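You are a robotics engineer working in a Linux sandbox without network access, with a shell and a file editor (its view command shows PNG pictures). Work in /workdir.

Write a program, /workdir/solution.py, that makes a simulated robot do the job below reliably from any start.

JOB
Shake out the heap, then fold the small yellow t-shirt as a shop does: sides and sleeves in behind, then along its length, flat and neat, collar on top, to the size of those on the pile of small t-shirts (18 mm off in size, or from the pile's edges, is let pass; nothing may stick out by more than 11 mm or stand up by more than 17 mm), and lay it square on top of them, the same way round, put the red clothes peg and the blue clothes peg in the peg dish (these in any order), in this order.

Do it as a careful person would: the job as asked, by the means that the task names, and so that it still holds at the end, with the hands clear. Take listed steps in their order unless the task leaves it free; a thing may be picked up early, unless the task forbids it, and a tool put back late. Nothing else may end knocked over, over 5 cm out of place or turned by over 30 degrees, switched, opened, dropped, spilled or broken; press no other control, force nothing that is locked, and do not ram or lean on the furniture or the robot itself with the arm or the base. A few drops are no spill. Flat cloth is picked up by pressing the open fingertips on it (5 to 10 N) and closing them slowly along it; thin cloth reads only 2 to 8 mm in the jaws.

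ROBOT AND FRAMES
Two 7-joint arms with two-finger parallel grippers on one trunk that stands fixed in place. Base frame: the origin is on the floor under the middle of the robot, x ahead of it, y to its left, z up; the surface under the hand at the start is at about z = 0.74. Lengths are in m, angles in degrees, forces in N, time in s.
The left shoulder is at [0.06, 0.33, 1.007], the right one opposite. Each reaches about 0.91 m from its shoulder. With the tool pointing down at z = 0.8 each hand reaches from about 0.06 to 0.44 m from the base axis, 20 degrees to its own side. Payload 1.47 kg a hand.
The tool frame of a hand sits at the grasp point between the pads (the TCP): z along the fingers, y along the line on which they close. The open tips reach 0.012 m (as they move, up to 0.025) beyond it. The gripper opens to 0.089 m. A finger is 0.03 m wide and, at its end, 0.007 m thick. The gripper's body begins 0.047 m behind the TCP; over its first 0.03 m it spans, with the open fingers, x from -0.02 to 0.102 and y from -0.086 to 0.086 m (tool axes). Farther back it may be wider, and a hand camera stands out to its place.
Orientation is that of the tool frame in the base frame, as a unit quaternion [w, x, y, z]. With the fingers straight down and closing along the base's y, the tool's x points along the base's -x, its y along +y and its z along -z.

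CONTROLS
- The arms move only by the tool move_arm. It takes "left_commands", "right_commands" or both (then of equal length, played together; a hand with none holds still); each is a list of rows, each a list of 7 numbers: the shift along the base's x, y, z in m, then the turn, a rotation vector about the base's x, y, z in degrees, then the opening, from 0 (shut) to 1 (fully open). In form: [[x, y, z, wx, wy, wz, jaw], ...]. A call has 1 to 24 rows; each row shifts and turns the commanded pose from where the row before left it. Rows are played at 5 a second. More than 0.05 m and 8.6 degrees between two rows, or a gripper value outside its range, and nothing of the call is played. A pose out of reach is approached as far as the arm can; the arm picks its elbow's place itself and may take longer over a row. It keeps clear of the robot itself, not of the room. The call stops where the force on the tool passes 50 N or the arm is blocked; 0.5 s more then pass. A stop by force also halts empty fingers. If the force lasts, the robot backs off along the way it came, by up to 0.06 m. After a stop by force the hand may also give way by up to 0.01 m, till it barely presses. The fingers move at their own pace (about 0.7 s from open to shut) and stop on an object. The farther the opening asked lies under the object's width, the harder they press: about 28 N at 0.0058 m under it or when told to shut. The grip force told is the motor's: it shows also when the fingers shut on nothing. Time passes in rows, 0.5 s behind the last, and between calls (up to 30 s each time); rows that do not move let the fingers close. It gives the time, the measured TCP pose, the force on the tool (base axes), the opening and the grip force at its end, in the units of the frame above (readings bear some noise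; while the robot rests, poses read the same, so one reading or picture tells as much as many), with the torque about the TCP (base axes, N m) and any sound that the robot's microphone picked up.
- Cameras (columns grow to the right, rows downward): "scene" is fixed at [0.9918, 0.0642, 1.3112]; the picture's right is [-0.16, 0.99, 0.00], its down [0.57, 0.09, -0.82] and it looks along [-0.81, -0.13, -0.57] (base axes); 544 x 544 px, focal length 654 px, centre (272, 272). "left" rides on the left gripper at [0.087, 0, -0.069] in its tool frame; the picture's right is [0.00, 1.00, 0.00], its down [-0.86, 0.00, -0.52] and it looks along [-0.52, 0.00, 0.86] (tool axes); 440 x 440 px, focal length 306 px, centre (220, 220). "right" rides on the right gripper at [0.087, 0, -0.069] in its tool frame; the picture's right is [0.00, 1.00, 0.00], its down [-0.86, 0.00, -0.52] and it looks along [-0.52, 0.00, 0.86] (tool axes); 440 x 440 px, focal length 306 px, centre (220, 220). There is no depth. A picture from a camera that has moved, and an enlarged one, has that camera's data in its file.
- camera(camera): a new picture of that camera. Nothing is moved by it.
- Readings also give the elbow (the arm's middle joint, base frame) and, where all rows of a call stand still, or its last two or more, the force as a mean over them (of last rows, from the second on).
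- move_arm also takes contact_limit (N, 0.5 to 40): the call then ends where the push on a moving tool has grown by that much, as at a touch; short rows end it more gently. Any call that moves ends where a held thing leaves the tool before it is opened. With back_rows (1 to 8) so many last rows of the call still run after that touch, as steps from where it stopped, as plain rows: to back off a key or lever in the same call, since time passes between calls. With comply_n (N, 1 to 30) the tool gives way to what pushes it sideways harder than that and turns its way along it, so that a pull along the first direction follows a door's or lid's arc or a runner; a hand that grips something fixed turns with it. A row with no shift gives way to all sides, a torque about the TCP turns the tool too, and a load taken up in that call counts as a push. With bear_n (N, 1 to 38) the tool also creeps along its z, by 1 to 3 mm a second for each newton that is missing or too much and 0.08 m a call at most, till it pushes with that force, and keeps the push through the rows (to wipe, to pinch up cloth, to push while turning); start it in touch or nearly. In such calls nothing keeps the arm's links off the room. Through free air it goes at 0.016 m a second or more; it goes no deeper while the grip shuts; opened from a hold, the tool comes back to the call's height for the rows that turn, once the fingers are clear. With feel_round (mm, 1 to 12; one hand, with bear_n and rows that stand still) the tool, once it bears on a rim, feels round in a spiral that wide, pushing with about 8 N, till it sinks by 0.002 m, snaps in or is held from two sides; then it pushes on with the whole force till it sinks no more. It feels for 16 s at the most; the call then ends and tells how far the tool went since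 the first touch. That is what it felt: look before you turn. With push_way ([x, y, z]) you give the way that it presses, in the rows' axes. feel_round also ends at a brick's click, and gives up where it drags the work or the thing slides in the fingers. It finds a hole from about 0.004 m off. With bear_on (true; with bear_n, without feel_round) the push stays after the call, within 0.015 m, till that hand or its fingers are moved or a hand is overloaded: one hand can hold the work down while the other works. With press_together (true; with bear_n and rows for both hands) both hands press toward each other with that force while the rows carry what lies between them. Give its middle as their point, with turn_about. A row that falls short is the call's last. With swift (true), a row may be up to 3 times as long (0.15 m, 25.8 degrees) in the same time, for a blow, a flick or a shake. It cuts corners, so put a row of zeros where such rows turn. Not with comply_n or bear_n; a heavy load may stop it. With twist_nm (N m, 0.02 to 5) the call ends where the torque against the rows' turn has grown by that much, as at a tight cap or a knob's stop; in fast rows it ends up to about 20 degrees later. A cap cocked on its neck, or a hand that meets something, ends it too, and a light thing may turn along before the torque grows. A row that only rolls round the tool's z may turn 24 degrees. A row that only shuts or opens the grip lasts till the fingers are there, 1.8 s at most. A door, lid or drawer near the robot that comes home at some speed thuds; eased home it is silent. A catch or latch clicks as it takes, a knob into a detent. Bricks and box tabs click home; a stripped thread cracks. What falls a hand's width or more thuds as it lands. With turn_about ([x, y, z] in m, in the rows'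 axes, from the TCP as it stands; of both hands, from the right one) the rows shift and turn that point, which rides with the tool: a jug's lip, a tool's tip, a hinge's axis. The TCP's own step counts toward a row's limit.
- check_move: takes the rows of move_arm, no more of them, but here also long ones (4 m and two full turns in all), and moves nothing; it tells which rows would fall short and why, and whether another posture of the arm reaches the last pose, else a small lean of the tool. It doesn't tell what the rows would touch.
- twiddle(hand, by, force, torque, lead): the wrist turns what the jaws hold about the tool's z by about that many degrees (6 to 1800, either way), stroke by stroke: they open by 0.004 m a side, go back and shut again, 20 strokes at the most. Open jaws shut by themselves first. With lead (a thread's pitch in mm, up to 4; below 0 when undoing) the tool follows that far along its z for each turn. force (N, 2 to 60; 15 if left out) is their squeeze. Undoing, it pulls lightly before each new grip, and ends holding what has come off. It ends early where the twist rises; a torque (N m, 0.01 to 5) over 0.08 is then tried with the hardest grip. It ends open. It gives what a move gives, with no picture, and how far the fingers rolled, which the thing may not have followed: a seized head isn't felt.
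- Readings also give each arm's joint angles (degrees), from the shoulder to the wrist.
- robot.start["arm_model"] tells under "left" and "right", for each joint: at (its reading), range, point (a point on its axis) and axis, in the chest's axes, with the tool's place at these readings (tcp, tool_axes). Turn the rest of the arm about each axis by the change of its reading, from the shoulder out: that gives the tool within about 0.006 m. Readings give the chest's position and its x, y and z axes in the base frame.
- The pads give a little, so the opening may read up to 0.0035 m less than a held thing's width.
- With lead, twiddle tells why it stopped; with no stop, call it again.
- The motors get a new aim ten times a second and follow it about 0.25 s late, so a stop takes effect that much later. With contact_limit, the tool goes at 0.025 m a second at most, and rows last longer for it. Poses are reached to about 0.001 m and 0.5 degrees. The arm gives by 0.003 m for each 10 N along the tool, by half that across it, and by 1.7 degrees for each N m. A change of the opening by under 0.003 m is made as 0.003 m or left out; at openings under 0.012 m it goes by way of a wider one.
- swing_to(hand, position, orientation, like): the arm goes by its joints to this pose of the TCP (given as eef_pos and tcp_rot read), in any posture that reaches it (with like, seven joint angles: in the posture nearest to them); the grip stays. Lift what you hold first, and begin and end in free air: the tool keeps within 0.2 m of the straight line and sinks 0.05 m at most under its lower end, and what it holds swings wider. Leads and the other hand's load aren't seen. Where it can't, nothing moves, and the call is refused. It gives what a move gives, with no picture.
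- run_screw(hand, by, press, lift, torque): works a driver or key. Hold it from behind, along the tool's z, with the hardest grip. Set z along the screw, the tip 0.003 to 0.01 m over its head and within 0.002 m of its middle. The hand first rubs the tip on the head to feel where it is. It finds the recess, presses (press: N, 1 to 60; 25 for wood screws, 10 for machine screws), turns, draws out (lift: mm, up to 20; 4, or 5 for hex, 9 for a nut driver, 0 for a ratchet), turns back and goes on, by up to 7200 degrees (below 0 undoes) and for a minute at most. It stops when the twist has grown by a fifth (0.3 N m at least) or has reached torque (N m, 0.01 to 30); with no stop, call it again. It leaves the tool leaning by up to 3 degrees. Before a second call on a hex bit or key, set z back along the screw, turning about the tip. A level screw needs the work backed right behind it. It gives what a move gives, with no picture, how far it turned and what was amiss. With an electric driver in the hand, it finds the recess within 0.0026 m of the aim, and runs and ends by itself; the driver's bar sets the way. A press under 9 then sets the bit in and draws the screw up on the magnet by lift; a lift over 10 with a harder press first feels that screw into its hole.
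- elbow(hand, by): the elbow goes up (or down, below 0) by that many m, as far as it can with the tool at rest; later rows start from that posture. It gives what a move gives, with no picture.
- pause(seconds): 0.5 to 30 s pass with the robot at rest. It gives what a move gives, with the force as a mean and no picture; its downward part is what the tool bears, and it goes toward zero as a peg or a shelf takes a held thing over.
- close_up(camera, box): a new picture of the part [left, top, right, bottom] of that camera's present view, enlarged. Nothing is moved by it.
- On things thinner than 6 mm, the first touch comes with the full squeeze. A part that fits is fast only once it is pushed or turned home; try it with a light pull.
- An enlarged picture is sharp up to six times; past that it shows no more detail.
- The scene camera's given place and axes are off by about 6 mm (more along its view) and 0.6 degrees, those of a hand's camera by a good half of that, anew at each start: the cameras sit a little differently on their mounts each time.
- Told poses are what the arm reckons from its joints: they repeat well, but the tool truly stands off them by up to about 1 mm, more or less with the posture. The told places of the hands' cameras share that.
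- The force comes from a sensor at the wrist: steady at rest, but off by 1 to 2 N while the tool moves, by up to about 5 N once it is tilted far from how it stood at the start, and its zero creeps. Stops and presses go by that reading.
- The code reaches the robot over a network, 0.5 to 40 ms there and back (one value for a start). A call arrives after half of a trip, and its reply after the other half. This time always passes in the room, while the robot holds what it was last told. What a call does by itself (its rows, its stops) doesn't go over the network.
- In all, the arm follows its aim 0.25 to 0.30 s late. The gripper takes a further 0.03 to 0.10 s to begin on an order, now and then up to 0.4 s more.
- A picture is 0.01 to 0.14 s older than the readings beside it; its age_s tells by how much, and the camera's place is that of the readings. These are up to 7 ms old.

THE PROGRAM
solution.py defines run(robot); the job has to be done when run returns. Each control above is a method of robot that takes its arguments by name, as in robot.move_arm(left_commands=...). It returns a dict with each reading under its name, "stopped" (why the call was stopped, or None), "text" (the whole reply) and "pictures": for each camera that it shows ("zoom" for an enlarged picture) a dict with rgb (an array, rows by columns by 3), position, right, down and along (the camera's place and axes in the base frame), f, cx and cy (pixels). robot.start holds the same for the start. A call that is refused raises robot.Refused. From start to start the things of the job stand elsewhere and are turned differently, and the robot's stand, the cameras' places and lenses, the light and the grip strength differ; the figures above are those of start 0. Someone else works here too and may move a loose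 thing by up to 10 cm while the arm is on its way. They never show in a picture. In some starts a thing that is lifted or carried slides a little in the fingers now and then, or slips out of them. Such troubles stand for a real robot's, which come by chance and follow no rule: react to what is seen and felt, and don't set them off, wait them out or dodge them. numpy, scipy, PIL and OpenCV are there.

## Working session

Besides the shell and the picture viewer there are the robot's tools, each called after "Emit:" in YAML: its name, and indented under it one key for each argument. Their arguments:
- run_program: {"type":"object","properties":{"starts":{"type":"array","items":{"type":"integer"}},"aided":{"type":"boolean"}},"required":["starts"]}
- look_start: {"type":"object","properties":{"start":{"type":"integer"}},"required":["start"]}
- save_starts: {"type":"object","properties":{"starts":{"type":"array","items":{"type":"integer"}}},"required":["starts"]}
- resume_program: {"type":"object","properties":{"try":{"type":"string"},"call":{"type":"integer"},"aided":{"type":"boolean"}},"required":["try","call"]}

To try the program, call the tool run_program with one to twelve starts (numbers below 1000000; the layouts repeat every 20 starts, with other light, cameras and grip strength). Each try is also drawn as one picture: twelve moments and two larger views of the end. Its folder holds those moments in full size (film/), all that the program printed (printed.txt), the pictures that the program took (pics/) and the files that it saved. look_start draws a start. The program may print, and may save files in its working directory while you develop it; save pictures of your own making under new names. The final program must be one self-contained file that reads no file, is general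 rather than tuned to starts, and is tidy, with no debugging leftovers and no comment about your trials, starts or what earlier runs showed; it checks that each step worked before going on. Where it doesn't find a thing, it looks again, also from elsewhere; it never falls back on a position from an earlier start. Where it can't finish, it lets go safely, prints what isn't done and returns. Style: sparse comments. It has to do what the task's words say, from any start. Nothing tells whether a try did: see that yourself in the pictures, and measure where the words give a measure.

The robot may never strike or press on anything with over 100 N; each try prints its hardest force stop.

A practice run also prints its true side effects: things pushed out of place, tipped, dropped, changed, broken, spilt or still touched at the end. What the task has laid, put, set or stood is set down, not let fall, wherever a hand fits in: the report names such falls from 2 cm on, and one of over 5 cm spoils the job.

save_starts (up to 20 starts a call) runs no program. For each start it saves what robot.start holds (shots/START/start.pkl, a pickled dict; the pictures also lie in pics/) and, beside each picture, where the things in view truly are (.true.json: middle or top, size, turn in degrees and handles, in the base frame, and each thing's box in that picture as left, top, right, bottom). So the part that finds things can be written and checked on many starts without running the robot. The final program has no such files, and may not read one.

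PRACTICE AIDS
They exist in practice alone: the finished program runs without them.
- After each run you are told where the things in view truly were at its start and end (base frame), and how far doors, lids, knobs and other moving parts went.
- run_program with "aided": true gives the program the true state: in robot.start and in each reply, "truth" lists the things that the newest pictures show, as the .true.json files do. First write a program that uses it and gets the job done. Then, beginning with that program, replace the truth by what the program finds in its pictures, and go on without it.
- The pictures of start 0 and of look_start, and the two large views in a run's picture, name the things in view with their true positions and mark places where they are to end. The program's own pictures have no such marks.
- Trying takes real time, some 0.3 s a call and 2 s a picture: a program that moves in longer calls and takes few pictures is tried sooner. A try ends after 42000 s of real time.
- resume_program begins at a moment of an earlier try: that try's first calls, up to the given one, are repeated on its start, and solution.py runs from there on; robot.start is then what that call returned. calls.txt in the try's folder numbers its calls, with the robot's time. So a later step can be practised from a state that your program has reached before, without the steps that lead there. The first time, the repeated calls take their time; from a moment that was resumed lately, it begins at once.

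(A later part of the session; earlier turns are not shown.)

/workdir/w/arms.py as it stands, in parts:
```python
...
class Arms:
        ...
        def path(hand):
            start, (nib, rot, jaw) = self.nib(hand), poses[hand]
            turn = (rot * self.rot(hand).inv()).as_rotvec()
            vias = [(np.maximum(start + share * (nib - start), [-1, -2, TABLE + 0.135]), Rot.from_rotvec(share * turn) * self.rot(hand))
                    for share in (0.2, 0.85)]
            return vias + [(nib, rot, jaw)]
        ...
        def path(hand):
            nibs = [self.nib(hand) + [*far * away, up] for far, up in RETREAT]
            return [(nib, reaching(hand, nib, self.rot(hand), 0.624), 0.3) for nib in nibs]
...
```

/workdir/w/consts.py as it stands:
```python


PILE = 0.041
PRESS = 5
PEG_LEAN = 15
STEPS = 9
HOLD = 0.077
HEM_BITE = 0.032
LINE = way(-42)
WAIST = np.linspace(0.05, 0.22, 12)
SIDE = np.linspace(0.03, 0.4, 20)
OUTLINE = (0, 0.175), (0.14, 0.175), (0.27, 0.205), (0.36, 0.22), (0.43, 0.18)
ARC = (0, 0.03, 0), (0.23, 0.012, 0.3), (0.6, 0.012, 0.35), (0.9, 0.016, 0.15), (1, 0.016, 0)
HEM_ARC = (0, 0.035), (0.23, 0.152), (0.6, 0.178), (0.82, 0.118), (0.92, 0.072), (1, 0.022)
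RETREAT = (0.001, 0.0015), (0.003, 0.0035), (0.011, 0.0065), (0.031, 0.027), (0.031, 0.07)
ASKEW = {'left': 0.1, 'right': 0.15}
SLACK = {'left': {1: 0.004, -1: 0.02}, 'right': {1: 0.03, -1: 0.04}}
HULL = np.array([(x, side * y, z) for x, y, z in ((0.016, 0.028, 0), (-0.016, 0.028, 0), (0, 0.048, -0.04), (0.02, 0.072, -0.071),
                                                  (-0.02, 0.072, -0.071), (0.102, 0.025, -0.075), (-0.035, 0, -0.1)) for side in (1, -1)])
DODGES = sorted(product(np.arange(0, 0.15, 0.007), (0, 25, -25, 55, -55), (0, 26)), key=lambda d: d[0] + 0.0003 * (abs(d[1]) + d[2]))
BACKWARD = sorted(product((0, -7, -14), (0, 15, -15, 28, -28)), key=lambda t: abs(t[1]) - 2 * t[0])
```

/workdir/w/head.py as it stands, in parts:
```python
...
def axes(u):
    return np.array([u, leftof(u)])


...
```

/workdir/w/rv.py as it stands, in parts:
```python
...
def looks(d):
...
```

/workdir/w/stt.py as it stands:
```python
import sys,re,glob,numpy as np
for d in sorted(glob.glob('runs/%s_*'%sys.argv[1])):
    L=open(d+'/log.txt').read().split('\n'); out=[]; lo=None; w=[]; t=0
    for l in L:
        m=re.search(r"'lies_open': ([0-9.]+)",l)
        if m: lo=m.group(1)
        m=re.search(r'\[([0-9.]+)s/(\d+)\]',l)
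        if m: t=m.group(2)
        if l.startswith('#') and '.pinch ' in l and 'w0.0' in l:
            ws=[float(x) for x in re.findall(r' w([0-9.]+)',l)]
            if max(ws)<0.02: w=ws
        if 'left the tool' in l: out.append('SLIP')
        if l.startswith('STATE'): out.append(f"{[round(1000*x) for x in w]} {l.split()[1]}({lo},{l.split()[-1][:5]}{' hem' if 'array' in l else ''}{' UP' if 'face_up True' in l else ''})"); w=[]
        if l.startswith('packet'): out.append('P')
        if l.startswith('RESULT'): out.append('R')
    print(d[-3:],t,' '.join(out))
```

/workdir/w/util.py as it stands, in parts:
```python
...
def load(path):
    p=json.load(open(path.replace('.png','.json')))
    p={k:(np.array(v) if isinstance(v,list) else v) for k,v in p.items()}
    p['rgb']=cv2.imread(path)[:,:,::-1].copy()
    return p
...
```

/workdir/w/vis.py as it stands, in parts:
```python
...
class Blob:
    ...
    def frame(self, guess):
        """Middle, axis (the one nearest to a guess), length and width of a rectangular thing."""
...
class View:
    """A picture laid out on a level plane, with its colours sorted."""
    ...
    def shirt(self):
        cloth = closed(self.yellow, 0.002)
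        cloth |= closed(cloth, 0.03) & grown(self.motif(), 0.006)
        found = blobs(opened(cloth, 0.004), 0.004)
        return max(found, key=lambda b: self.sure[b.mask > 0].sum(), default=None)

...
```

View /workdir/w/a.png

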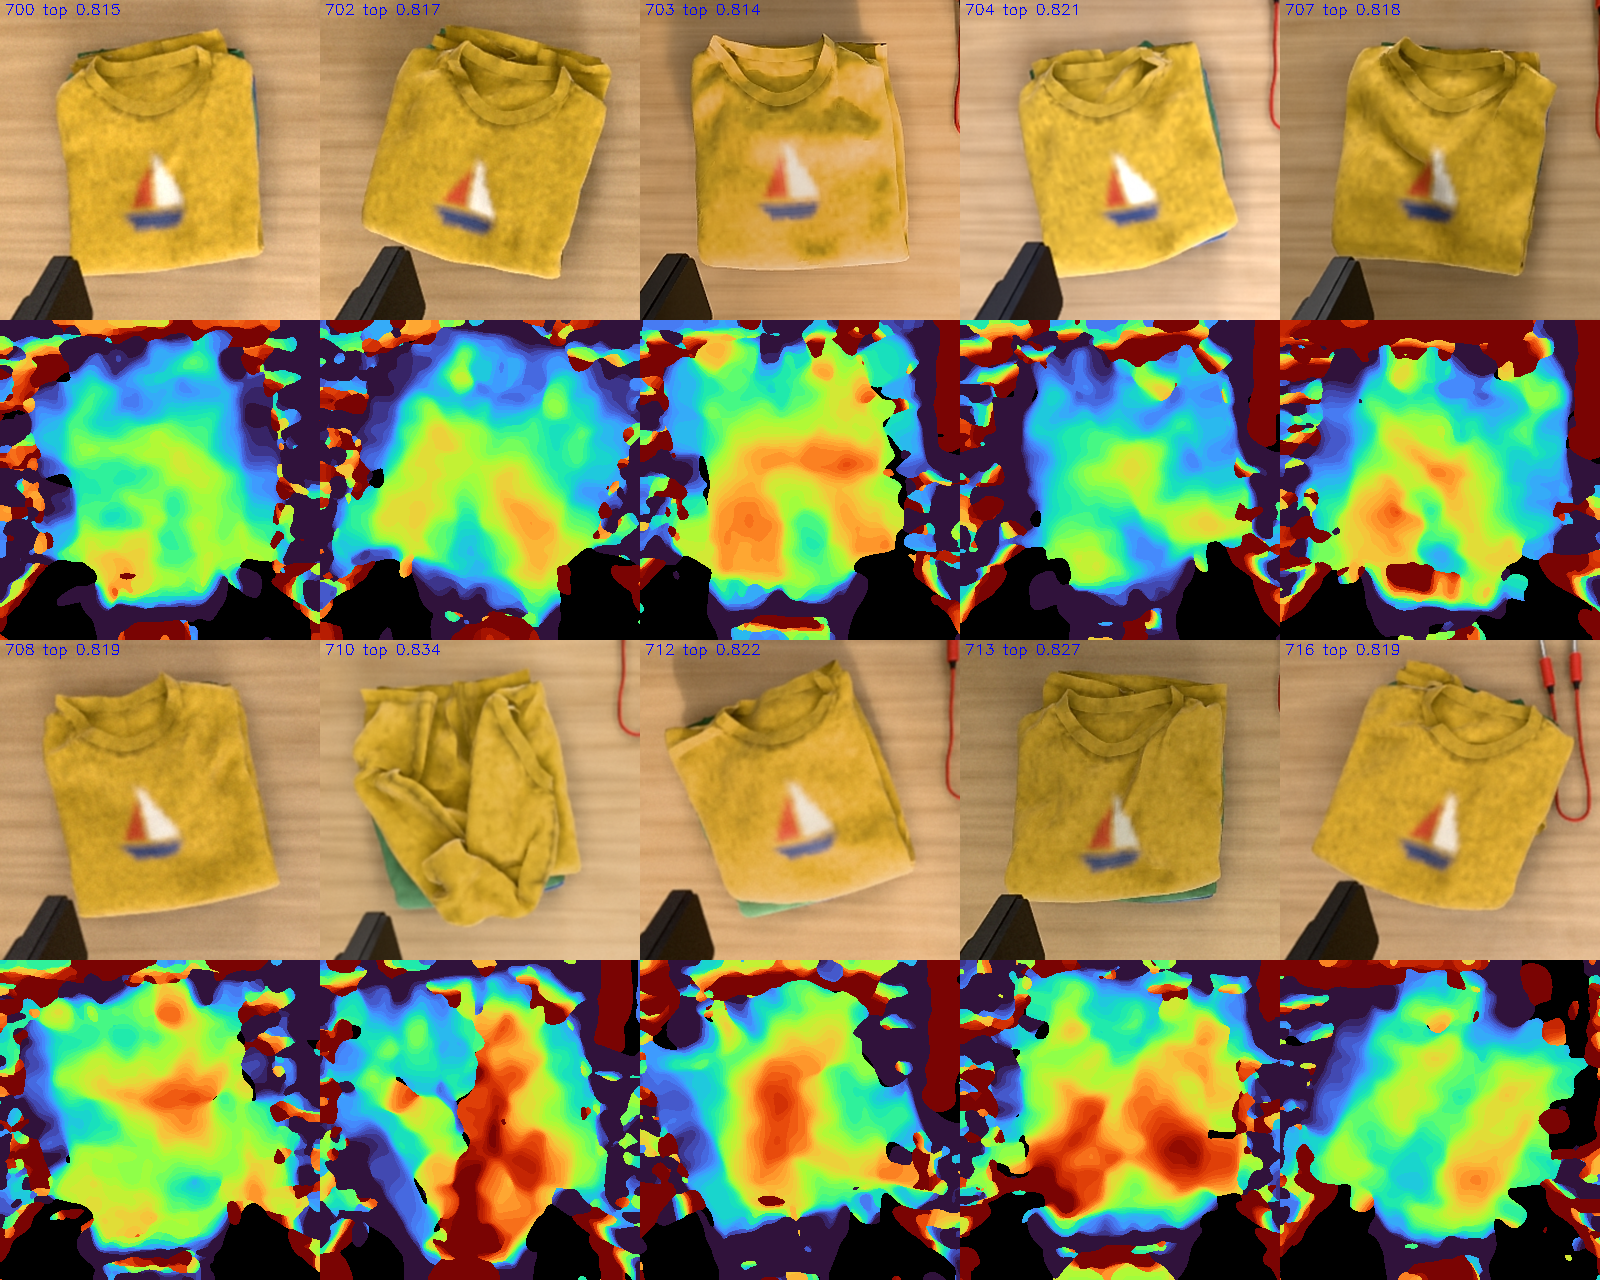

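```bash
cd /workdir; grep -n "cheapest(cost, np.lin" w/job_v6.py; grep -h '^gap' runs/025_start*/log.txt runs/027_start*/log.txt | grep -v '\[0. 0.\]' | head -40; python3 w/stt.py 027; grep -n "do_shirt\|stack\|restore" runs/027_start806/log.txt | awk '{print $1,$2,$3}' | sed -n '1p;$p'; grep -h "^#" runs/027_start806/log.txt | grep -v look | awk '{split($3,a,"."); k=a[2]"."a[3]; if(k!=p) print $2, k; p=k}' | tr '\n' ' '
```

```text
gap 0.522 0.7459 travel 0.4 False [ 0.   -0.02]
gap 0.522 0.6124 travel 0.4 False [ 0.   -0.06]
gap 0.522 0.2931 travel 0.4 False [0.03 0.  ]
gap 0.522 0.7171 travel 0.4 False [0.03 0.04]
gap 0.5056 1.1097 travel 0.4 False [0.03 0.  ]
gap 0.522 0.772 travel 0.4 False [ 0.03 -0.04]
gap 0.522 0.3769 travel 0.4 False [ 0.   -0.08]
gap 0.4943 0.9788 travel 0.4 False [ 0.   -0.08]
gap 0.522 0.2879 travel 0.4 False [ 0.   -0.02]
gap 0.522 0.3481 travel 0.4 False [ 0.03 -0.02]
gap 0.4861 0.9552 travel 0.4 False [-0.03 -0.04]
gap 0.522 0.5418 travel 0.4 False [ 0.03 -0.08]
gap 0.5052 1.2118 travel 0.4 False [-0.03  0.04]
gap 0.5016 2.1094 travel 0.4 False [-0.03 -0.06]
gap 0.522 0.5025 travel 0.4 False [-0.03 -0.02]
gap 0.4897 1.0704 travel 0.4 False [-0.03 -0.04]
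gap 0.4887 1.3347 travel 0.4 False [-0.03 -0.04]
gap 0.522 0.6124 travel 0.4 False [ 0.03 -0.04]
gap 0.522 0.6962 travel 0.4 False [-0.06  0.  ]
gap 0.522 0.1596 travel 0.4 False [ 0.03 -0.04]
gap 0.522 0.3978 travel 0.4 False [-0.06 -0.02]
gap 0.522 0.3481 travel 0.4 False [ 0.   -0.06]
gap 0.522 0.4083 travel 0.4 False [ 0.   -0.08]
gap 0.522 0.3349 travel 0.4 False [ 0.  -0.1]
gap 0.4632 0.369 travel 0.4 False [ 0.03 -0.02]
gap 0.522 0.1414 travel 0.4 False [ 0.   -0.04]
gap 0.522 0.4632 travel 0.4 False [-0.03 -0.06]
gap 0.522 0.458 travel 0.4 False [-0.03 -0.06]
gap 0.423 0.3533 travel 0.4 False [-0.06  0.  ]
gap 0.4882 1.4421 travel 0.4 False [ 0.   -0.02]
gap 0.522 0.5077 travel 0.4 False [ 0.   -0.04]
gap 0.522 0.2931 travel 0.4 False [ 0.   -0.04]
gap 0.4581 1.3374 travel 0.4 False [-0.03 -0.02]
gap 0.3463 1.374 travel 0.4 False [ 0.   -0.02]
gap 0.3861 0.3742 travel 0.4 False [-0.03 -0.02]
gap 0.4989 0.9945 travel 0.4 False [-0.06 -0.02]
gap 0.4781 0.6333 travel 0.4 False [-0.06 -0.02]
gap 0.522 0.3349 travel 0.4 False [ 0.   -0.08]
gap 0.522 0.1805 travel 0.4 False [-0.03 -0.14]
gap 0.4092 0.0732 travel 0.4 False [ 0.   -0.02]
801 5376 [] heap(0.17,0.031) [6] line(0.36,0.066) [4, 4] spread(0.29,0.055) [2, 4] again(0.33,0.061) [4] line(0.39,0.073) [3, 4] spread(0.69,0.129) [3, 4] again(0.72,0.133 hem)
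805 6762 [] heap(0.17,0.031) [5] line(0.33,0.061) [5, 3] spread(0.7,0.133) [4, 4] again(0.75,0.143 hem) [4, 4] laid(0.87,0.170 hem) P P P P P P
806 6746 [] heap(0.17,0.031) [6] line(0.43,0.081) [5, 4] spread(0.72,0.137 hem) [3, 4] laid(0.93,0.177 hem) P P P P P R P R P P P P
809 3152 [] heap(0.17,0.032) [5] line(0.26,0.051) [4, 4] spread(0.74,0.143 hem) [4, 4] laid(0.93,0.179 hem)
810 7395 [] heap(0.17,0.033) [6] line(0.31,0.06) [4, 4] spread(0.67,0.133) [4, 3] again(0.72,0.146 hem) SLIP [2, 0] again(0.73,0.145 hem) [4, 2] laid(0.88,0.177 hem) P P P P P R P R P R P R P R P P P P
811 9196 [] heap(0.17,0.032) [6] line(0.34,0.064) [4, 4] spread(0.3,0.058) [4] line(0.41,0.080) [4, 4] spread(0.77,0.148 hem) [4, 4] laid(0.87,0.173 hem) P P P P P P R P R P R P P P P P P P
812 4554 [] heap(0.17,0.033) [4] line(0.24,0.047) [4, 3] spread(0.64,0.121 hem) [6, 4] laid(0.63,0.122 hem) [4, 4] again(0.59,0.107 hem) [4, 4] laid(0.76,0.146 hem) [3] line(0.31,0.057)
814 4395 [] heap(0.17,0.031) [6] line(0.34,0.080) [0, 4] line(0.34,0.063) [7, 5] spread(0.33,0.061) [3, 4] again(0.48,0.089) [5] line(0.34,0.063) [4, 3] spread(0.71,0.146)
815 7431 [] heap(0.17,0.030) [6] line(0.3,0.055) [4, 4] spread(0.58,0.106) [4, 4] again(0.72,0.131 hem) [3, 4] laid(0.91,0.168 hem) P P P P P R P R P P P P
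816 4454 [] heap(0.17,0.031) [2] line(0.25,0.046) [4, 3] spread(0.44,0.081) [3, 3] again(0.78,0.144) [2] line(0.34,0.063) [4, 4] spread(0.56,0.102) [4, 4] again(0.6,0.112)
817 5067 [] heap(0.17,0.031) [5] line(0.38,0.073) [4, 2] spread(0.6,0.114) [2, 4] again(0.68,0.134 hem) [4, 0] again(0.68,0.134 hem) SLIP [4, 2] line(0.2,0.038) [4, 3] spread(0.49,0.093) [4, 4] again(0.39,0.074)
819 7878 [] heap(0.17,0.031) [6] line(0.4,0.076) [4, 3] spread(0.62,0.118) [4, 4] again(0.72,0.136 hem) [3, 3] laid(0.87,0.168 hem) [6, 3] again(0.78,0.150 hem) [4, 3] laid(0.92,0.176 hem) P P P P P R P R P R P P P P
148:#90 [168.9s/3976] dev_shirt.stack.find_pile.find.peek.travel
263:#159 look right
[3.6s/11] swing. [8.5s/25] find.peek [11.9s/36] peek.travel [16.2s/49] find_pile.find [20.2s/60] home.park [22.7s/78] <lambda>.shake_out [43.0s/889] home.park [45.9s/899] <lambda>.spread [73.5s/1934] home.park [77.0s/1948] <lambda>.spread [98.1s/2512] home.park [101.7s/2523] fold_side.pinch [108.6s/2798] fold_side.lay_over [114.1s/2902] fold_side.home [116.9s/2913] fold_side.pinch [123.9s/3158] fold_side.lay_over [129.5s/3230] fold_side.home [132.6s/3241] fold_length.slide [142.2s/3451] fold_length.home [145.0s/3461] fold_length.gather [153.7s/3714] fold_length.hem_over [164.5s/3965] fold_length.home [166.2s/3970] packet.find [168.9s/3976] stack.find_pile [175.2s/3994] stack.turn_round [204.3s/5373] stack.push_pile [217.1s/5437] stack.packet [219.0s/5443] stack.lift [236.3s/6045] stack.lay_on_pile [244.6s/6217] stack.misfit [248.8s/6230] stereo.peek [251.7s/6241] pat.travel [257.1s/6395] pat. [261.7s/6471] misfit.packet [263.7s/6480] push_pile.travel [264.8s/6483] push_pile. [272.9s/6592] push_pile.find_pile [276.4s/6602] push_pile.travel [277.5s/6605] push_pile. [284.9s/6653] push_pile.find_pile [287.2s/6662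] push_pile.travel [288.4s/6666] push_pile. [295.4s/6714] push_pile.find_pile [297.2s/6722] travel. [298.8s/6728] travel.raise_elbow [301.1s/6737] travel. 
```

```bash
cd /workdir; cat w/util.py | head -40; cat > w/so.py <<'E'
import sys; sys.path.insert(0,'/workdir/w')
from rv import *
exec(''.join(open('/workdir/w/'+f).read() for f in ('head.py','consts.py','vis.py')))
tiles=[]
for d in sys.argv[1:]:
    d='/workdir/runs/'+d
    L=open(d+'/log.txt').read().split('\n'); ls=looks(d)
    idx=[i for i,l in enumerate(L) if l.startswith('RESULT')]
    if not idx: continue
    i=idx[-1]; n=int(next(re.match(r'#(\d+) look',l)[1] for l in L[i::-1] if re.match(r'#(\d+) look',l)))
    f=next(l[0] for l in ls if l[1]==n); p=load(f); v=View(p,0.053); s=v.shirt()
    pk=next(l for l in L[i::-1] if l.startswith('packet')); a=float(pk.split(']')[1].split()[0])
    m,u,le,wi=s.frame(a); sp=(s.edge-m)@axes(u).T; P=(s.points-m)@axes(u).T
    mx=np.r_[-sp.min(0),sp.max(0)]; med=np.array([le,wi,le,wi])/2; pc=np.r_[-np.percentile(sp,3,0),np.percentile(sp,97,0)]
    r=cv2.minAreaRect((s.edge*1000).astype('f4'))
    print(d[-12:], 'max-med',((mx-med)*1000).round(), 'max-p97',((mx-pc)*1000).round(),'bbox',(np.ptp(sp,axis=0)*1000).round(),'minrect',np.sort(r[1])[::-1].round(),'fill',round(s.area/np.prod(r[1])*1e6,3),'p1-99',(np.ptp(np.percentile(P,[1,99],0),axis=0)*1000/0.98).round())
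E
python3 w/so.py $(cd runs; ls -d 025_* 027_* 030_*)
```

```text
import numpy as np, cv2, json, pickle, glob, os
def load(path):
    p=json.load(open(path.replace('.png','.json')))
    p={k:(np.array(v) if isinstance(v,list) else v) for k,v in p.items()}
    p['rgb']=cv2.imread(path)[:,:,::-1].copy()
    return p
def project(p,P):
    d=np.asarray(P,float)-p['position']
    z=d@p['along']
    return np.stack([p['cx']+p['f']*(d@p['right'])/z,p['cy']+p['f']*(d@p['down'])/z],-1),z
def ortho(p,x0,x1,y0,y1,res=0.002,z=0.74):
    xs=np.arange(x1,x0,-res); ys=np.arange(y1,y0,-res)
    X,Y=np.meshgrid(xs,ys,indexing='ij')
    uv,d=project(p,np.stack([X,Y,np.full_like(X,z)],-1))
    uv[d<0.02]=-10
    return cv2.remap(p['rgb'],(uv[...,0]-0.5).astype('f4'),(uv[...,1]-0.5).astype('f4'),cv2.INTER_CUBIC)
def grid(im,x0,x1,y0,y1,res):
    im=im.copy()
    for x in np.arange(np.ceil(x0*10)/10,x1,0.1):
        r=int((x1-x)/res); cv2.line(im,(0,r),(8,r),(0,255,255),1); cv2.putText(im,f'{x:.1f}',(10,r+4),0,0.4,(0,255,255),1)
        for y in np.arange(np.ceil(y0*10)/10,y1,0.1):
            cv2.circle(im,(int((y1-y)/res),r),1,(0,255,255),-1)
    for y in np.arange(np.ceil(y0*10)/10,y1,0.1):
        c=int((y1-y)/res); cv2.putText(im,f'{y:.1f}',(c-12,12),0,0.4,(0,255,255),1)
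    return im
def save(n,im): cv2.imwrite(n,np.ascontiguousarray(im[:,:,::-1]))
025_start700 max-med [2. 5. 3. 5.] max-p97 [2. 3. 2. 3.] bbox [247. 210.] minrect [248. 207.] fill 0.909 p1-99 [240. 200.]
025_start702 max-med [4. 4. 1. 1.] max-p97 [2. 2. 1. 1.] bbox [245. 226.] minrect [245. 226.] fill 0.924 p1-99 [239. 220.]
025_start703 max-med [ 3.  3. 11.  2.] max-p97 [1. 2. 5. 1.] bbox [243. 222.] minrect [245. 218.] fill 0.915 p1-99 [231. 216.]
025_start704 max-med [3. 7. 8. 2.] max-p97 [1. 2. 2. 1.] bbox [238. 210.] minrect [239. 209.] fill 0.892 p1-99 [229. 201.]
025_start705 max-med [ 4.  2. 12.  8.] max-p97 [1. 2. 4. 1.] bbox [247. 247.] minrect [247. 245.] fill 0.884 p1-99 [234. 240.]
025_start707 max-med [3. 8. 7. 2.] max-p97 [1. 5. 2. 1.] bbox [236. 218.] minrect [235. 218.] fill 0.91 p1-99 [228. 207.]
025_start708 max-med [2. 8. 7. 6.] max-p97 [1. 4. 3. 2.] bbox [243. 224.] minrect [246. 216.] fill 0.912 p1-99 [234. 212.]
025_start710 max-med [ 4.  1.  6. 13.] max-p97 [2. 1. 3. 3.] bbox [264. 222.] minrect [264. 221.] fill 0.819 p1-99 [253. 213.]
025_start712 max-med [3. 3. 6. 3.] max-p97 [1. 2. 2. 1.] bbox [235. 211.] minrect [235. 209.] fill 0.914 p1-99 [227. 205.]
025_start713 max-med [11.  5.  1.  5.] max-p97 [6. 2. 1. 3.] bbox [256. 226.] minrect [256. 224.] fill 0.887 p1-99 [244. 216.]
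025_start716 max-med [9. 1. 4. 3.] max-p97 [4. 1. 2. 2.] bbox [248. 222.] minrect [248. 222.] fill 0.896 p1-99 [236. 216.]
027_start806 max-med [16.  6.  7. 10.] max-p97 [7. 3. 2. 4.] bbox [256. 227.] minrect [257. 225.] fill 0.844 p1-99 [236. 214.]
027_start810 max-med [12.  4.  7.  5.] max-p97 [6. 1. 3. 2.] bbox [258. 248.] minrect [257. 248.] fill 0.873 p1-99 [241. 240.]
027_start811 max-med [ 9. 12.  3.  9.] max-p97 [3. 6. 1. 3.] bbox [261. 216.] minrect [260. 209.] fill 0.849 p1-99 [251. 200.]
027_start815 max-med [1. 3. 6. 4.] max-p97 [1. 1. 3. 2.] bbox [243. 235.] minrect [242. 235.] fill 0.911 p1-99 [236. 227.]
027_start819 max-med [2. 3. 7. 7.] max-p97 [1. 1. 3. 3.] bbox [248. 217.] minrect [247. 217.] fill 0.913 p1-99 [239. 208.]
030_start805 max-med [12.  5.  1. 18.] max-p97 [4. 2. 1. 8.] bbox [103. 187.] minrect [175. 107.] fill 0.602 p1-99 [ 97. 176.]
```

```bash
cd /workdir; grep -h "thing" runs/027_start806/log.txt | head -20; for r in runs/0[0-2][0-9]_start*; do [ -f $r/log.txt ] && awk -v r=$(basename $r) '/^#[0-9]+ \[/{t=$1" "$2" "$3} /^   thing/{n=$0; sub(/ \[.*/,"",n); if(seen[n]++ && t !~ /push|peg|restore/ && prev !~ /push/) print r, t, $0} /^#[0-9]+ \[/{prev2=prev; prev=$3}' $r/log.txt; done | grep -v "find_pile" | cut -c1-190 | head -60
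```

```text
   thing red clothes peg [0.481, 0.015, 0.745] -107.0 0
   thing blue clothes peg [0.537, 0.058, 0.745] -78.0 0
   thing peg dish [0.636, 0.06, 0.754] -107.0 0
   thing small linen hamper [0.838, 0.057, 0.785] -88.0 0
   thing small folded green t-shirt [0.647, -0.671, 0.771] -82.0 0
   thing small folded blue t-shirt [0.65, -0.673, 0.75] -84.0 0
   thing red patch lead [0.756, -0.85, 0.743] None None
   thing white patch lead [0.756, -0.91, 0.743] None None
   thing small folded green t-shirt [0.526, -0.455, 0.771] -58.0 0
   thing small folded blue t-shirt [0.526, -0.459, 0.75] -60.0 0
   thing red patch plug [0.869, -0.833, 0.747] -90.0 90
   thing red patch plug [0.869, -0.867, 0.747] -90.0 90
   thing white patch plug [0.869, -0.894, 0.747] -90.0 90
018_start102 #43 [73.5s/1288] home.travel    thing small linen hamper [0.708, 0.089, 0.785] -87.0 0
018_start102 #65 [110.4s/1426] fold_side.home.travel    thing small linen hamper [0.709, 0.102, 0.785] -87.0 0
018_start102 #70 [120.2s/1457] fold_side.home.travel    thing small linen hamper [0.711, 0.106, 0.785] -86.0 0
018_start102 #75 [130.2s/1486] fold_side.home.travel    thing small linen hamper [0.713, 0.109, 0.785] -85.0 0
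018_start104 #117 [214.0s/1708] stack.packet.find.peek.travel    thing red patch plug [0.819, -0.817, 0.747] -90.0 90
018_start104 #167 [281.6s/1966] peek.travel    thing small folded green t-shirt [0.59, -0.615, 0.771] -78.0 0
018_start104 #167 [281.6s/1966] peek.travel    thing small folded blue t-shirt [0.601, -0.615, 0.75] -79.0 0
018_start104 #167 [281.6s/1966] peek.travel    thing red patch plug [0.819, -0.783, 0.747] -90.0 90
018_start104 #167 [281.6s/1966] peek.travel    thing red patch plug [0.819, -0.817, 0.747] -90.0 90
018_start105 #43 [79.0s/1247] home.travel    thing peg dish [0.699, 0.028, 0.754] 169.0 0
018_start105 #81 [157.6s/1537] fold_length.home.travel    thing peg dish [0.702, 0.04, 0.754] 172.0 0
018_start105 #125 [229.9s/1824] stack.packet.find.peek.travel    thing red patch plug [0.869, -0.867, 0.747] -90.0 90
018_start105 #125 [229.9s/1824] stack.packet.find.peek.travel    thing white patch plug [0.869, -0.928, 0.747] -90.0 90
018_start105 #175 [299.0s/2094] peek.travel    thing small folded green t-shirt [0.588, -0.639, 0.771] -86.0 0
018_start105 #175 [299.0s/2094] peek.travel    thing small folded blue t-shirt [0.599, -0.646, 0.75] -87.0 0
018_start106 #43 [79.8s/1353] home.travel    thing small linen hamper [0.841, 0.058, 0.785] -87.0 0
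018_start106 #63 [116.3s/1472] fold_side.home.travel    thing small linen hamper [0.854, 0.076, 0.785] -95.0 0
018_start106 #70 [132.1s/1526] fold_side.home.travel    thing small linen hamper [0.857, 0.087, 0.785] -99.0 0
018_start106 #86 [169.1s/1670] fold_length.home.travel    thing peg dish [0.637, 0.05, 0.754] -102.0 0
018_start106 #138 [256.4s/1999] check_stack.find.peek.travel    thing small folded green t-shirt [0.639, -0.671, 0.771] -83.0 0
018_start106 #199 [325.0s/2255] peek.travel    thing red patch plug [0.869, -0.867, 0.747] -90.0 90
018_start106 #199 [325.0s/2255] peek.travel    thing white patch plug [0.869, -0.894, 0.747] -90.0 90
018_start109 #43 [82.7s/1402] home.travel    thing peg dish [0.651, 0.006, 0.754] -8.0 0
018_start109 #80 [156.3s/1687] fold_length.home.travel    thing peg dish [0.674, 0.003, 0.754] -7.0 0
018_start109 #116 [217.4s/1913] stack.packet.find.peek.travel    thing red patch plug [0.869, -0.867, 0.747] -90.0 90
018_start109 #162 [282.0s/2173] peek.travel    thing small folded green t-shirt [0.592, -0.641, 0.771] -77.0 0
018_start109 #162 [282.0s/2173] peek.travel    thing small folded blue t-shirt [0.603, -0.643, 0.75] -78.0 0
018_start112 #65 [114.2s/1157] fold_side.home.travel    thing small linen hamper [0.845, 0.1, 0.785] -104.0 0
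018_start112 #70 [124.4s/1195] fold_side.home.travel    thing small linen hamper [0.849, 0.103, 0.785] -104.0 0
018_start112 #75 [133.3s/1222] fold_side.home.travel    thing small linen hamper [0.852, 0.107, 0.785] -105.0 0
018_start113 #43 [74.3s/1184] home.travel    thing small linen hamper [0.708, 0.069, 0.785] -77.0 0
018_start115 #83 [150.9s/1563] fold_length.home.travel    thing peg dish [0.571, 0.077, 0.754] -149.0 0
018_start115 #83 [150.9s/1563] fold_length.home.travel    thing small linen hamper [0.777, 0.097, 0.785] -88.0 0
018_start115 #128 [225.8s/1843] stack.packet.find.peek.travel    thing red patch plug [0.819, -0.833, 0.747] -90.0 90
018_start115 #173 [283.6s/2085] peek.travel    thing red patch plug [0.819, -0.867, 0.747] -90.0 90
018_start115 #173 [283.6s/2085] peek.travel    thing white patch plug [0.819, -0.894, 0.747] -90.0 90
018_start115 #173 [283.6s/2085] peek.travel    thing white patch plug [0.819, -0.928, 0.747] -90.0 90
018_start115 #175 [285.4s/2091] peek.travel    thing red patch plug [0.819, -0.833, 0.747] -90.0 90
018_start116 #65 [115.1s/1261] fold_side.home.travel    thing small linen hamper [0.862, 0.071, 0.785] -94.0 0
018_start116 #70 [123.9s/1292] fold_side.home.travel    thing small linen hamper [0.866, 0.075, 0.785] -93.0 0
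018_start116 #77 [140.2s/1342] fold_side.home.travel    thing small linen hamper [0.87, 0.081, 0.785] -95.0 0
018_start116 #136 [243.3s/1709] stack.packet.find.peek.travel    thing red patch plug [0.869, -0.867, 0.747] -90.0 90
018_start116 #136 [243.3s/1709] stack.packet.find.peek.travel    thing white patch plug [0.869, -0.928, 0.747] -90.0 90
018_start116 #143 [251.7s/1738] stack.packet.find.peek.travel    thing red patch plug [0.869, -0.833, 0.747] -90.0 90
018_start116 #143 [251.7s/1738] stack.packet.find.peek.travel    thing red patch plug [0.869, -0.867, 0.747] -90.0 90
018_start116 #143 [251.7s/1738] stack.packet.find.peek.travel    thing white patch plug [0.869, -0.894, 0.747] -90.0 90
018_start116 #143 [251.7s/1738] stack.packet.find.peek.travel    thing white patch plug [0.869, -0.928, 0.747] -90.0 90
018_start116 #150 [259.4s/1764] stack.packet.find.peek.travel    thing red patch plug [0.869, -0.833, 0.747] -90.0 90
018_start116 #150 [259.4s/1764] stack.packet.find.peek.travel    thing red patch plug [0.869, -0.867, 0.747] -90.0 90
018_start116 #150 [259.4s/1764] stack.packet.find.peek.travel    thing white patch plug [0.869, -0.894, 0.747] -90.0 90
018_start116 #150 [259.4s/1764] stack.packet.find.peek.travel    thing white patch plug [0.869, -0.928, 0.747] -90.0 90
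018_start116 #157 [265.4s/1784] stack.packet.find.peek.travel    thing red patch plug [0.869, -0.833, 0.747] -90.0 90
018_start116 #157 [265.4s/1784] stack.packet.find.peek.travel    thing red patch plug [0.869, -0.867, 0.747] -90.0 90
018_start116 #157 [265.4s/1784] stack.packet.find.peek.travel    thing white patch plug [0.869, -0.894, 0.747] -90.0 90
018_start116 #157 [265.4s/1784] stack.packet.find.peek.travel    thing white patch plug [0.869, -0.928, 0.747] -90.0 90
018_start116 #164 [273.0s/1806] stack.packet.find.peek.travel    thing red patch plug [0.869, -0.833, 0.747] -90.0 90
018_start116 #164 [273.0s/1806] stack.packet.find.peek.travel    thing red patch plug [0.869, -0.867, 0.747] -90.0 90
018_start116 #164 [273.0s/1806] stack.packet.find.peek.travel    thing white patch plug [0.869, -0.894, 0.747] -90.0 90
018_start116 #164 [273.0s/1806] stack.packet.find.peek.travel    thing white patch plug [0.869, -0.928, 0.747] -90.0 90
018_start116 #171 [281.3s/1837] stack.packet.find.peek.travel    thing red patch plug [0.869, -0.833, 0.747] -90.0 90
```

```bash
cd /workdir; for r in runs/02[4-7]_start*; do [ -f $r/log.txt ] && awk -v r=$(basename $r) '/^#[0-9]+ \[/{t=$1" "$2" "$3} /^   thing/{n=$0; sub(/ \[.*/,"",n); if(seen[n]++ && t !~ /push|put_peg|restore|find_pile/ && $0 !~ /patch/) print r, t, $0}' $r/log.txt; done | cut -c1-150 | head -50; grep -il "someone\|moved by" runs/*/printed.txt runs/*/log.txt runs/*/calls.txt 2>/dev/null | head
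```

```text
024_start601 #136 [256.9s/6685] dev_shirt.stack.misfit.packet.find.peek.travel    thing small folded green t-shirt [0.479, -0.466, 0.771] -58.0 0
024_start603 #91 [161.5s/4464] dev_shirt.home.park.travel    thing small linen hamper [0.834, 0.105, 0.785] -99.0 0
024_start606 #58 [104.3s/2940] dev_shirt.home.park.travel    thing small linen hamper [0.842, 0.056, 0.785] -87.0 0
024_start616 #41 [70.7s/1677] dev_shirt.home.park.travel    thing small linen hamper [0.874, 0.071, 0.785] -91.0 0
024_start616 #77 [137.6s/3485] dev_shirt.fold_side.home.park.travel    thing small linen hamper [0.877, 0.073, 0.785] -91.0 0
024_start616 #94 [171.2s/4324] dev_shirt.fold_length.home.park.travel    thing peg dish [0.632, 0.028, 0.754] -62.0 0
024_start616 #135 [240.4s/5396] dev_shirt.stack.packet.find.peek.travel    thing small folded blue t-shirt [0.525, -0.427, 0.75] -68.0 0
024_start617 #180 [318.4s/7249] peek.travel    thing small folded blue t-shirt [0.481, -0.561, 0.75] -101.0 0
025_start700 #41 [70.4s/2214] dev_shirt.home.park.travel    thing small linen hamper [0.783, 0.189, 0.785] -57.0 0
025_start700 #154 [288.6s/6896] peek.travel    thing small folded blue t-shirt [0.536, -0.531, 0.75] -88.0 0
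025_start703 #58 [98.7s/3026] dev_shirt.home.park.travel    thing small linen hamper [0.847, 0.109, 0.785] -96.0 0
025_start704 #172 [313.1s/7767] peek.travel    thing small folded blue t-shirt [0.606, -0.607, 0.75] -80.0 0
025_start705 #42 [74.0s/2337] dev_shirt.home.park.travel    thing peg dish [0.722, 0.01, 0.754] 167.0 0
025_start707 #172 [312.9s/7685] peek.travel    thing small folded blue t-shirt [0.516, -0.664, 0.75] -100.0 0
025_start712 #101 [190.4s/5801] dev_shirt.fold_length.home.park.travel    thing peg dish [0.631, 0.034, 0.754] -69.0 0
025_start713 #129 [246.9s/7021] dev_shirt.stack.misfit.packet.find.peek.travel    thing small folded green t-shirt [0.374, -0.508, 0.771] -71.0 0
025_start713 #129 [246.9s/7021] dev_shirt.stack.misfit.packet.find.peek.travel    thing small folded blue t-shirt [0.376, -0.509, 0.75] -74.0 0
025_start713 #136 [262.3s/7342] dev_shirt.stack.misfit.packet.find.peek.travel    thing small folded green t-shirt [0.376, -0.512, 0.771] -72.0 0
025_start713 #136 [262.3s/7342] dev_shirt.stack.misfit.packet.find.peek.travel    thing small folded blue t-shirt [0.378, -0.512, 0.75] -74.0 0
025_start713 #171 [320.4s/7783] peek.travel    thing small folded blue t-shirt [0.395, -0.657, 0.75] -91.0 0
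025_start716 #100 [190.0s/5574] dev_shirt.fold_length.home.park.travel    thing peg dish [0.632, 0.027, 0.754] -63.0 0
027_start801 #68 [122.7s/3246] dev_shirt.home.park.travel.raise_elbow    thing peg dish [0.545, 0.086, 0.754] 176.0 0
027_start810 #202 [342.0s/7390] peek.travel    thing small folded blue t-shirt [0.505, -0.547, 0.75] -80.0 0
027_start811 #69 [121.9s/3173] dev_shirt.home.park.travel    thing red clothes peg [0.451, 0.004, 0.745] -82.0 0
027_start811 #89 [161.8s/3918] dev_shirt.fold_side.home.park.travel    thing red clothes peg [0.44, 0.007, 0.745] -73.0 0
027_start811 #89 [161.8s/3918] dev_shirt.fold_side.home.park.travel    thing small linen hamper [0.868, 0.093, 0.785] -71.0 0
027_start811 #177 [344.3s/8015] dev_shirt.stack.misfit.packet.find.peek.travel    thing small folded green t-shirt [0.538, -0.48, 0.771] -53.0 0
027_start811 #179 [346.5s/8025] dev_shirt.stereo.peek.travel    thing small folded blue t-shirt [0.537, -0.482, 0.75] -55.0 0
```

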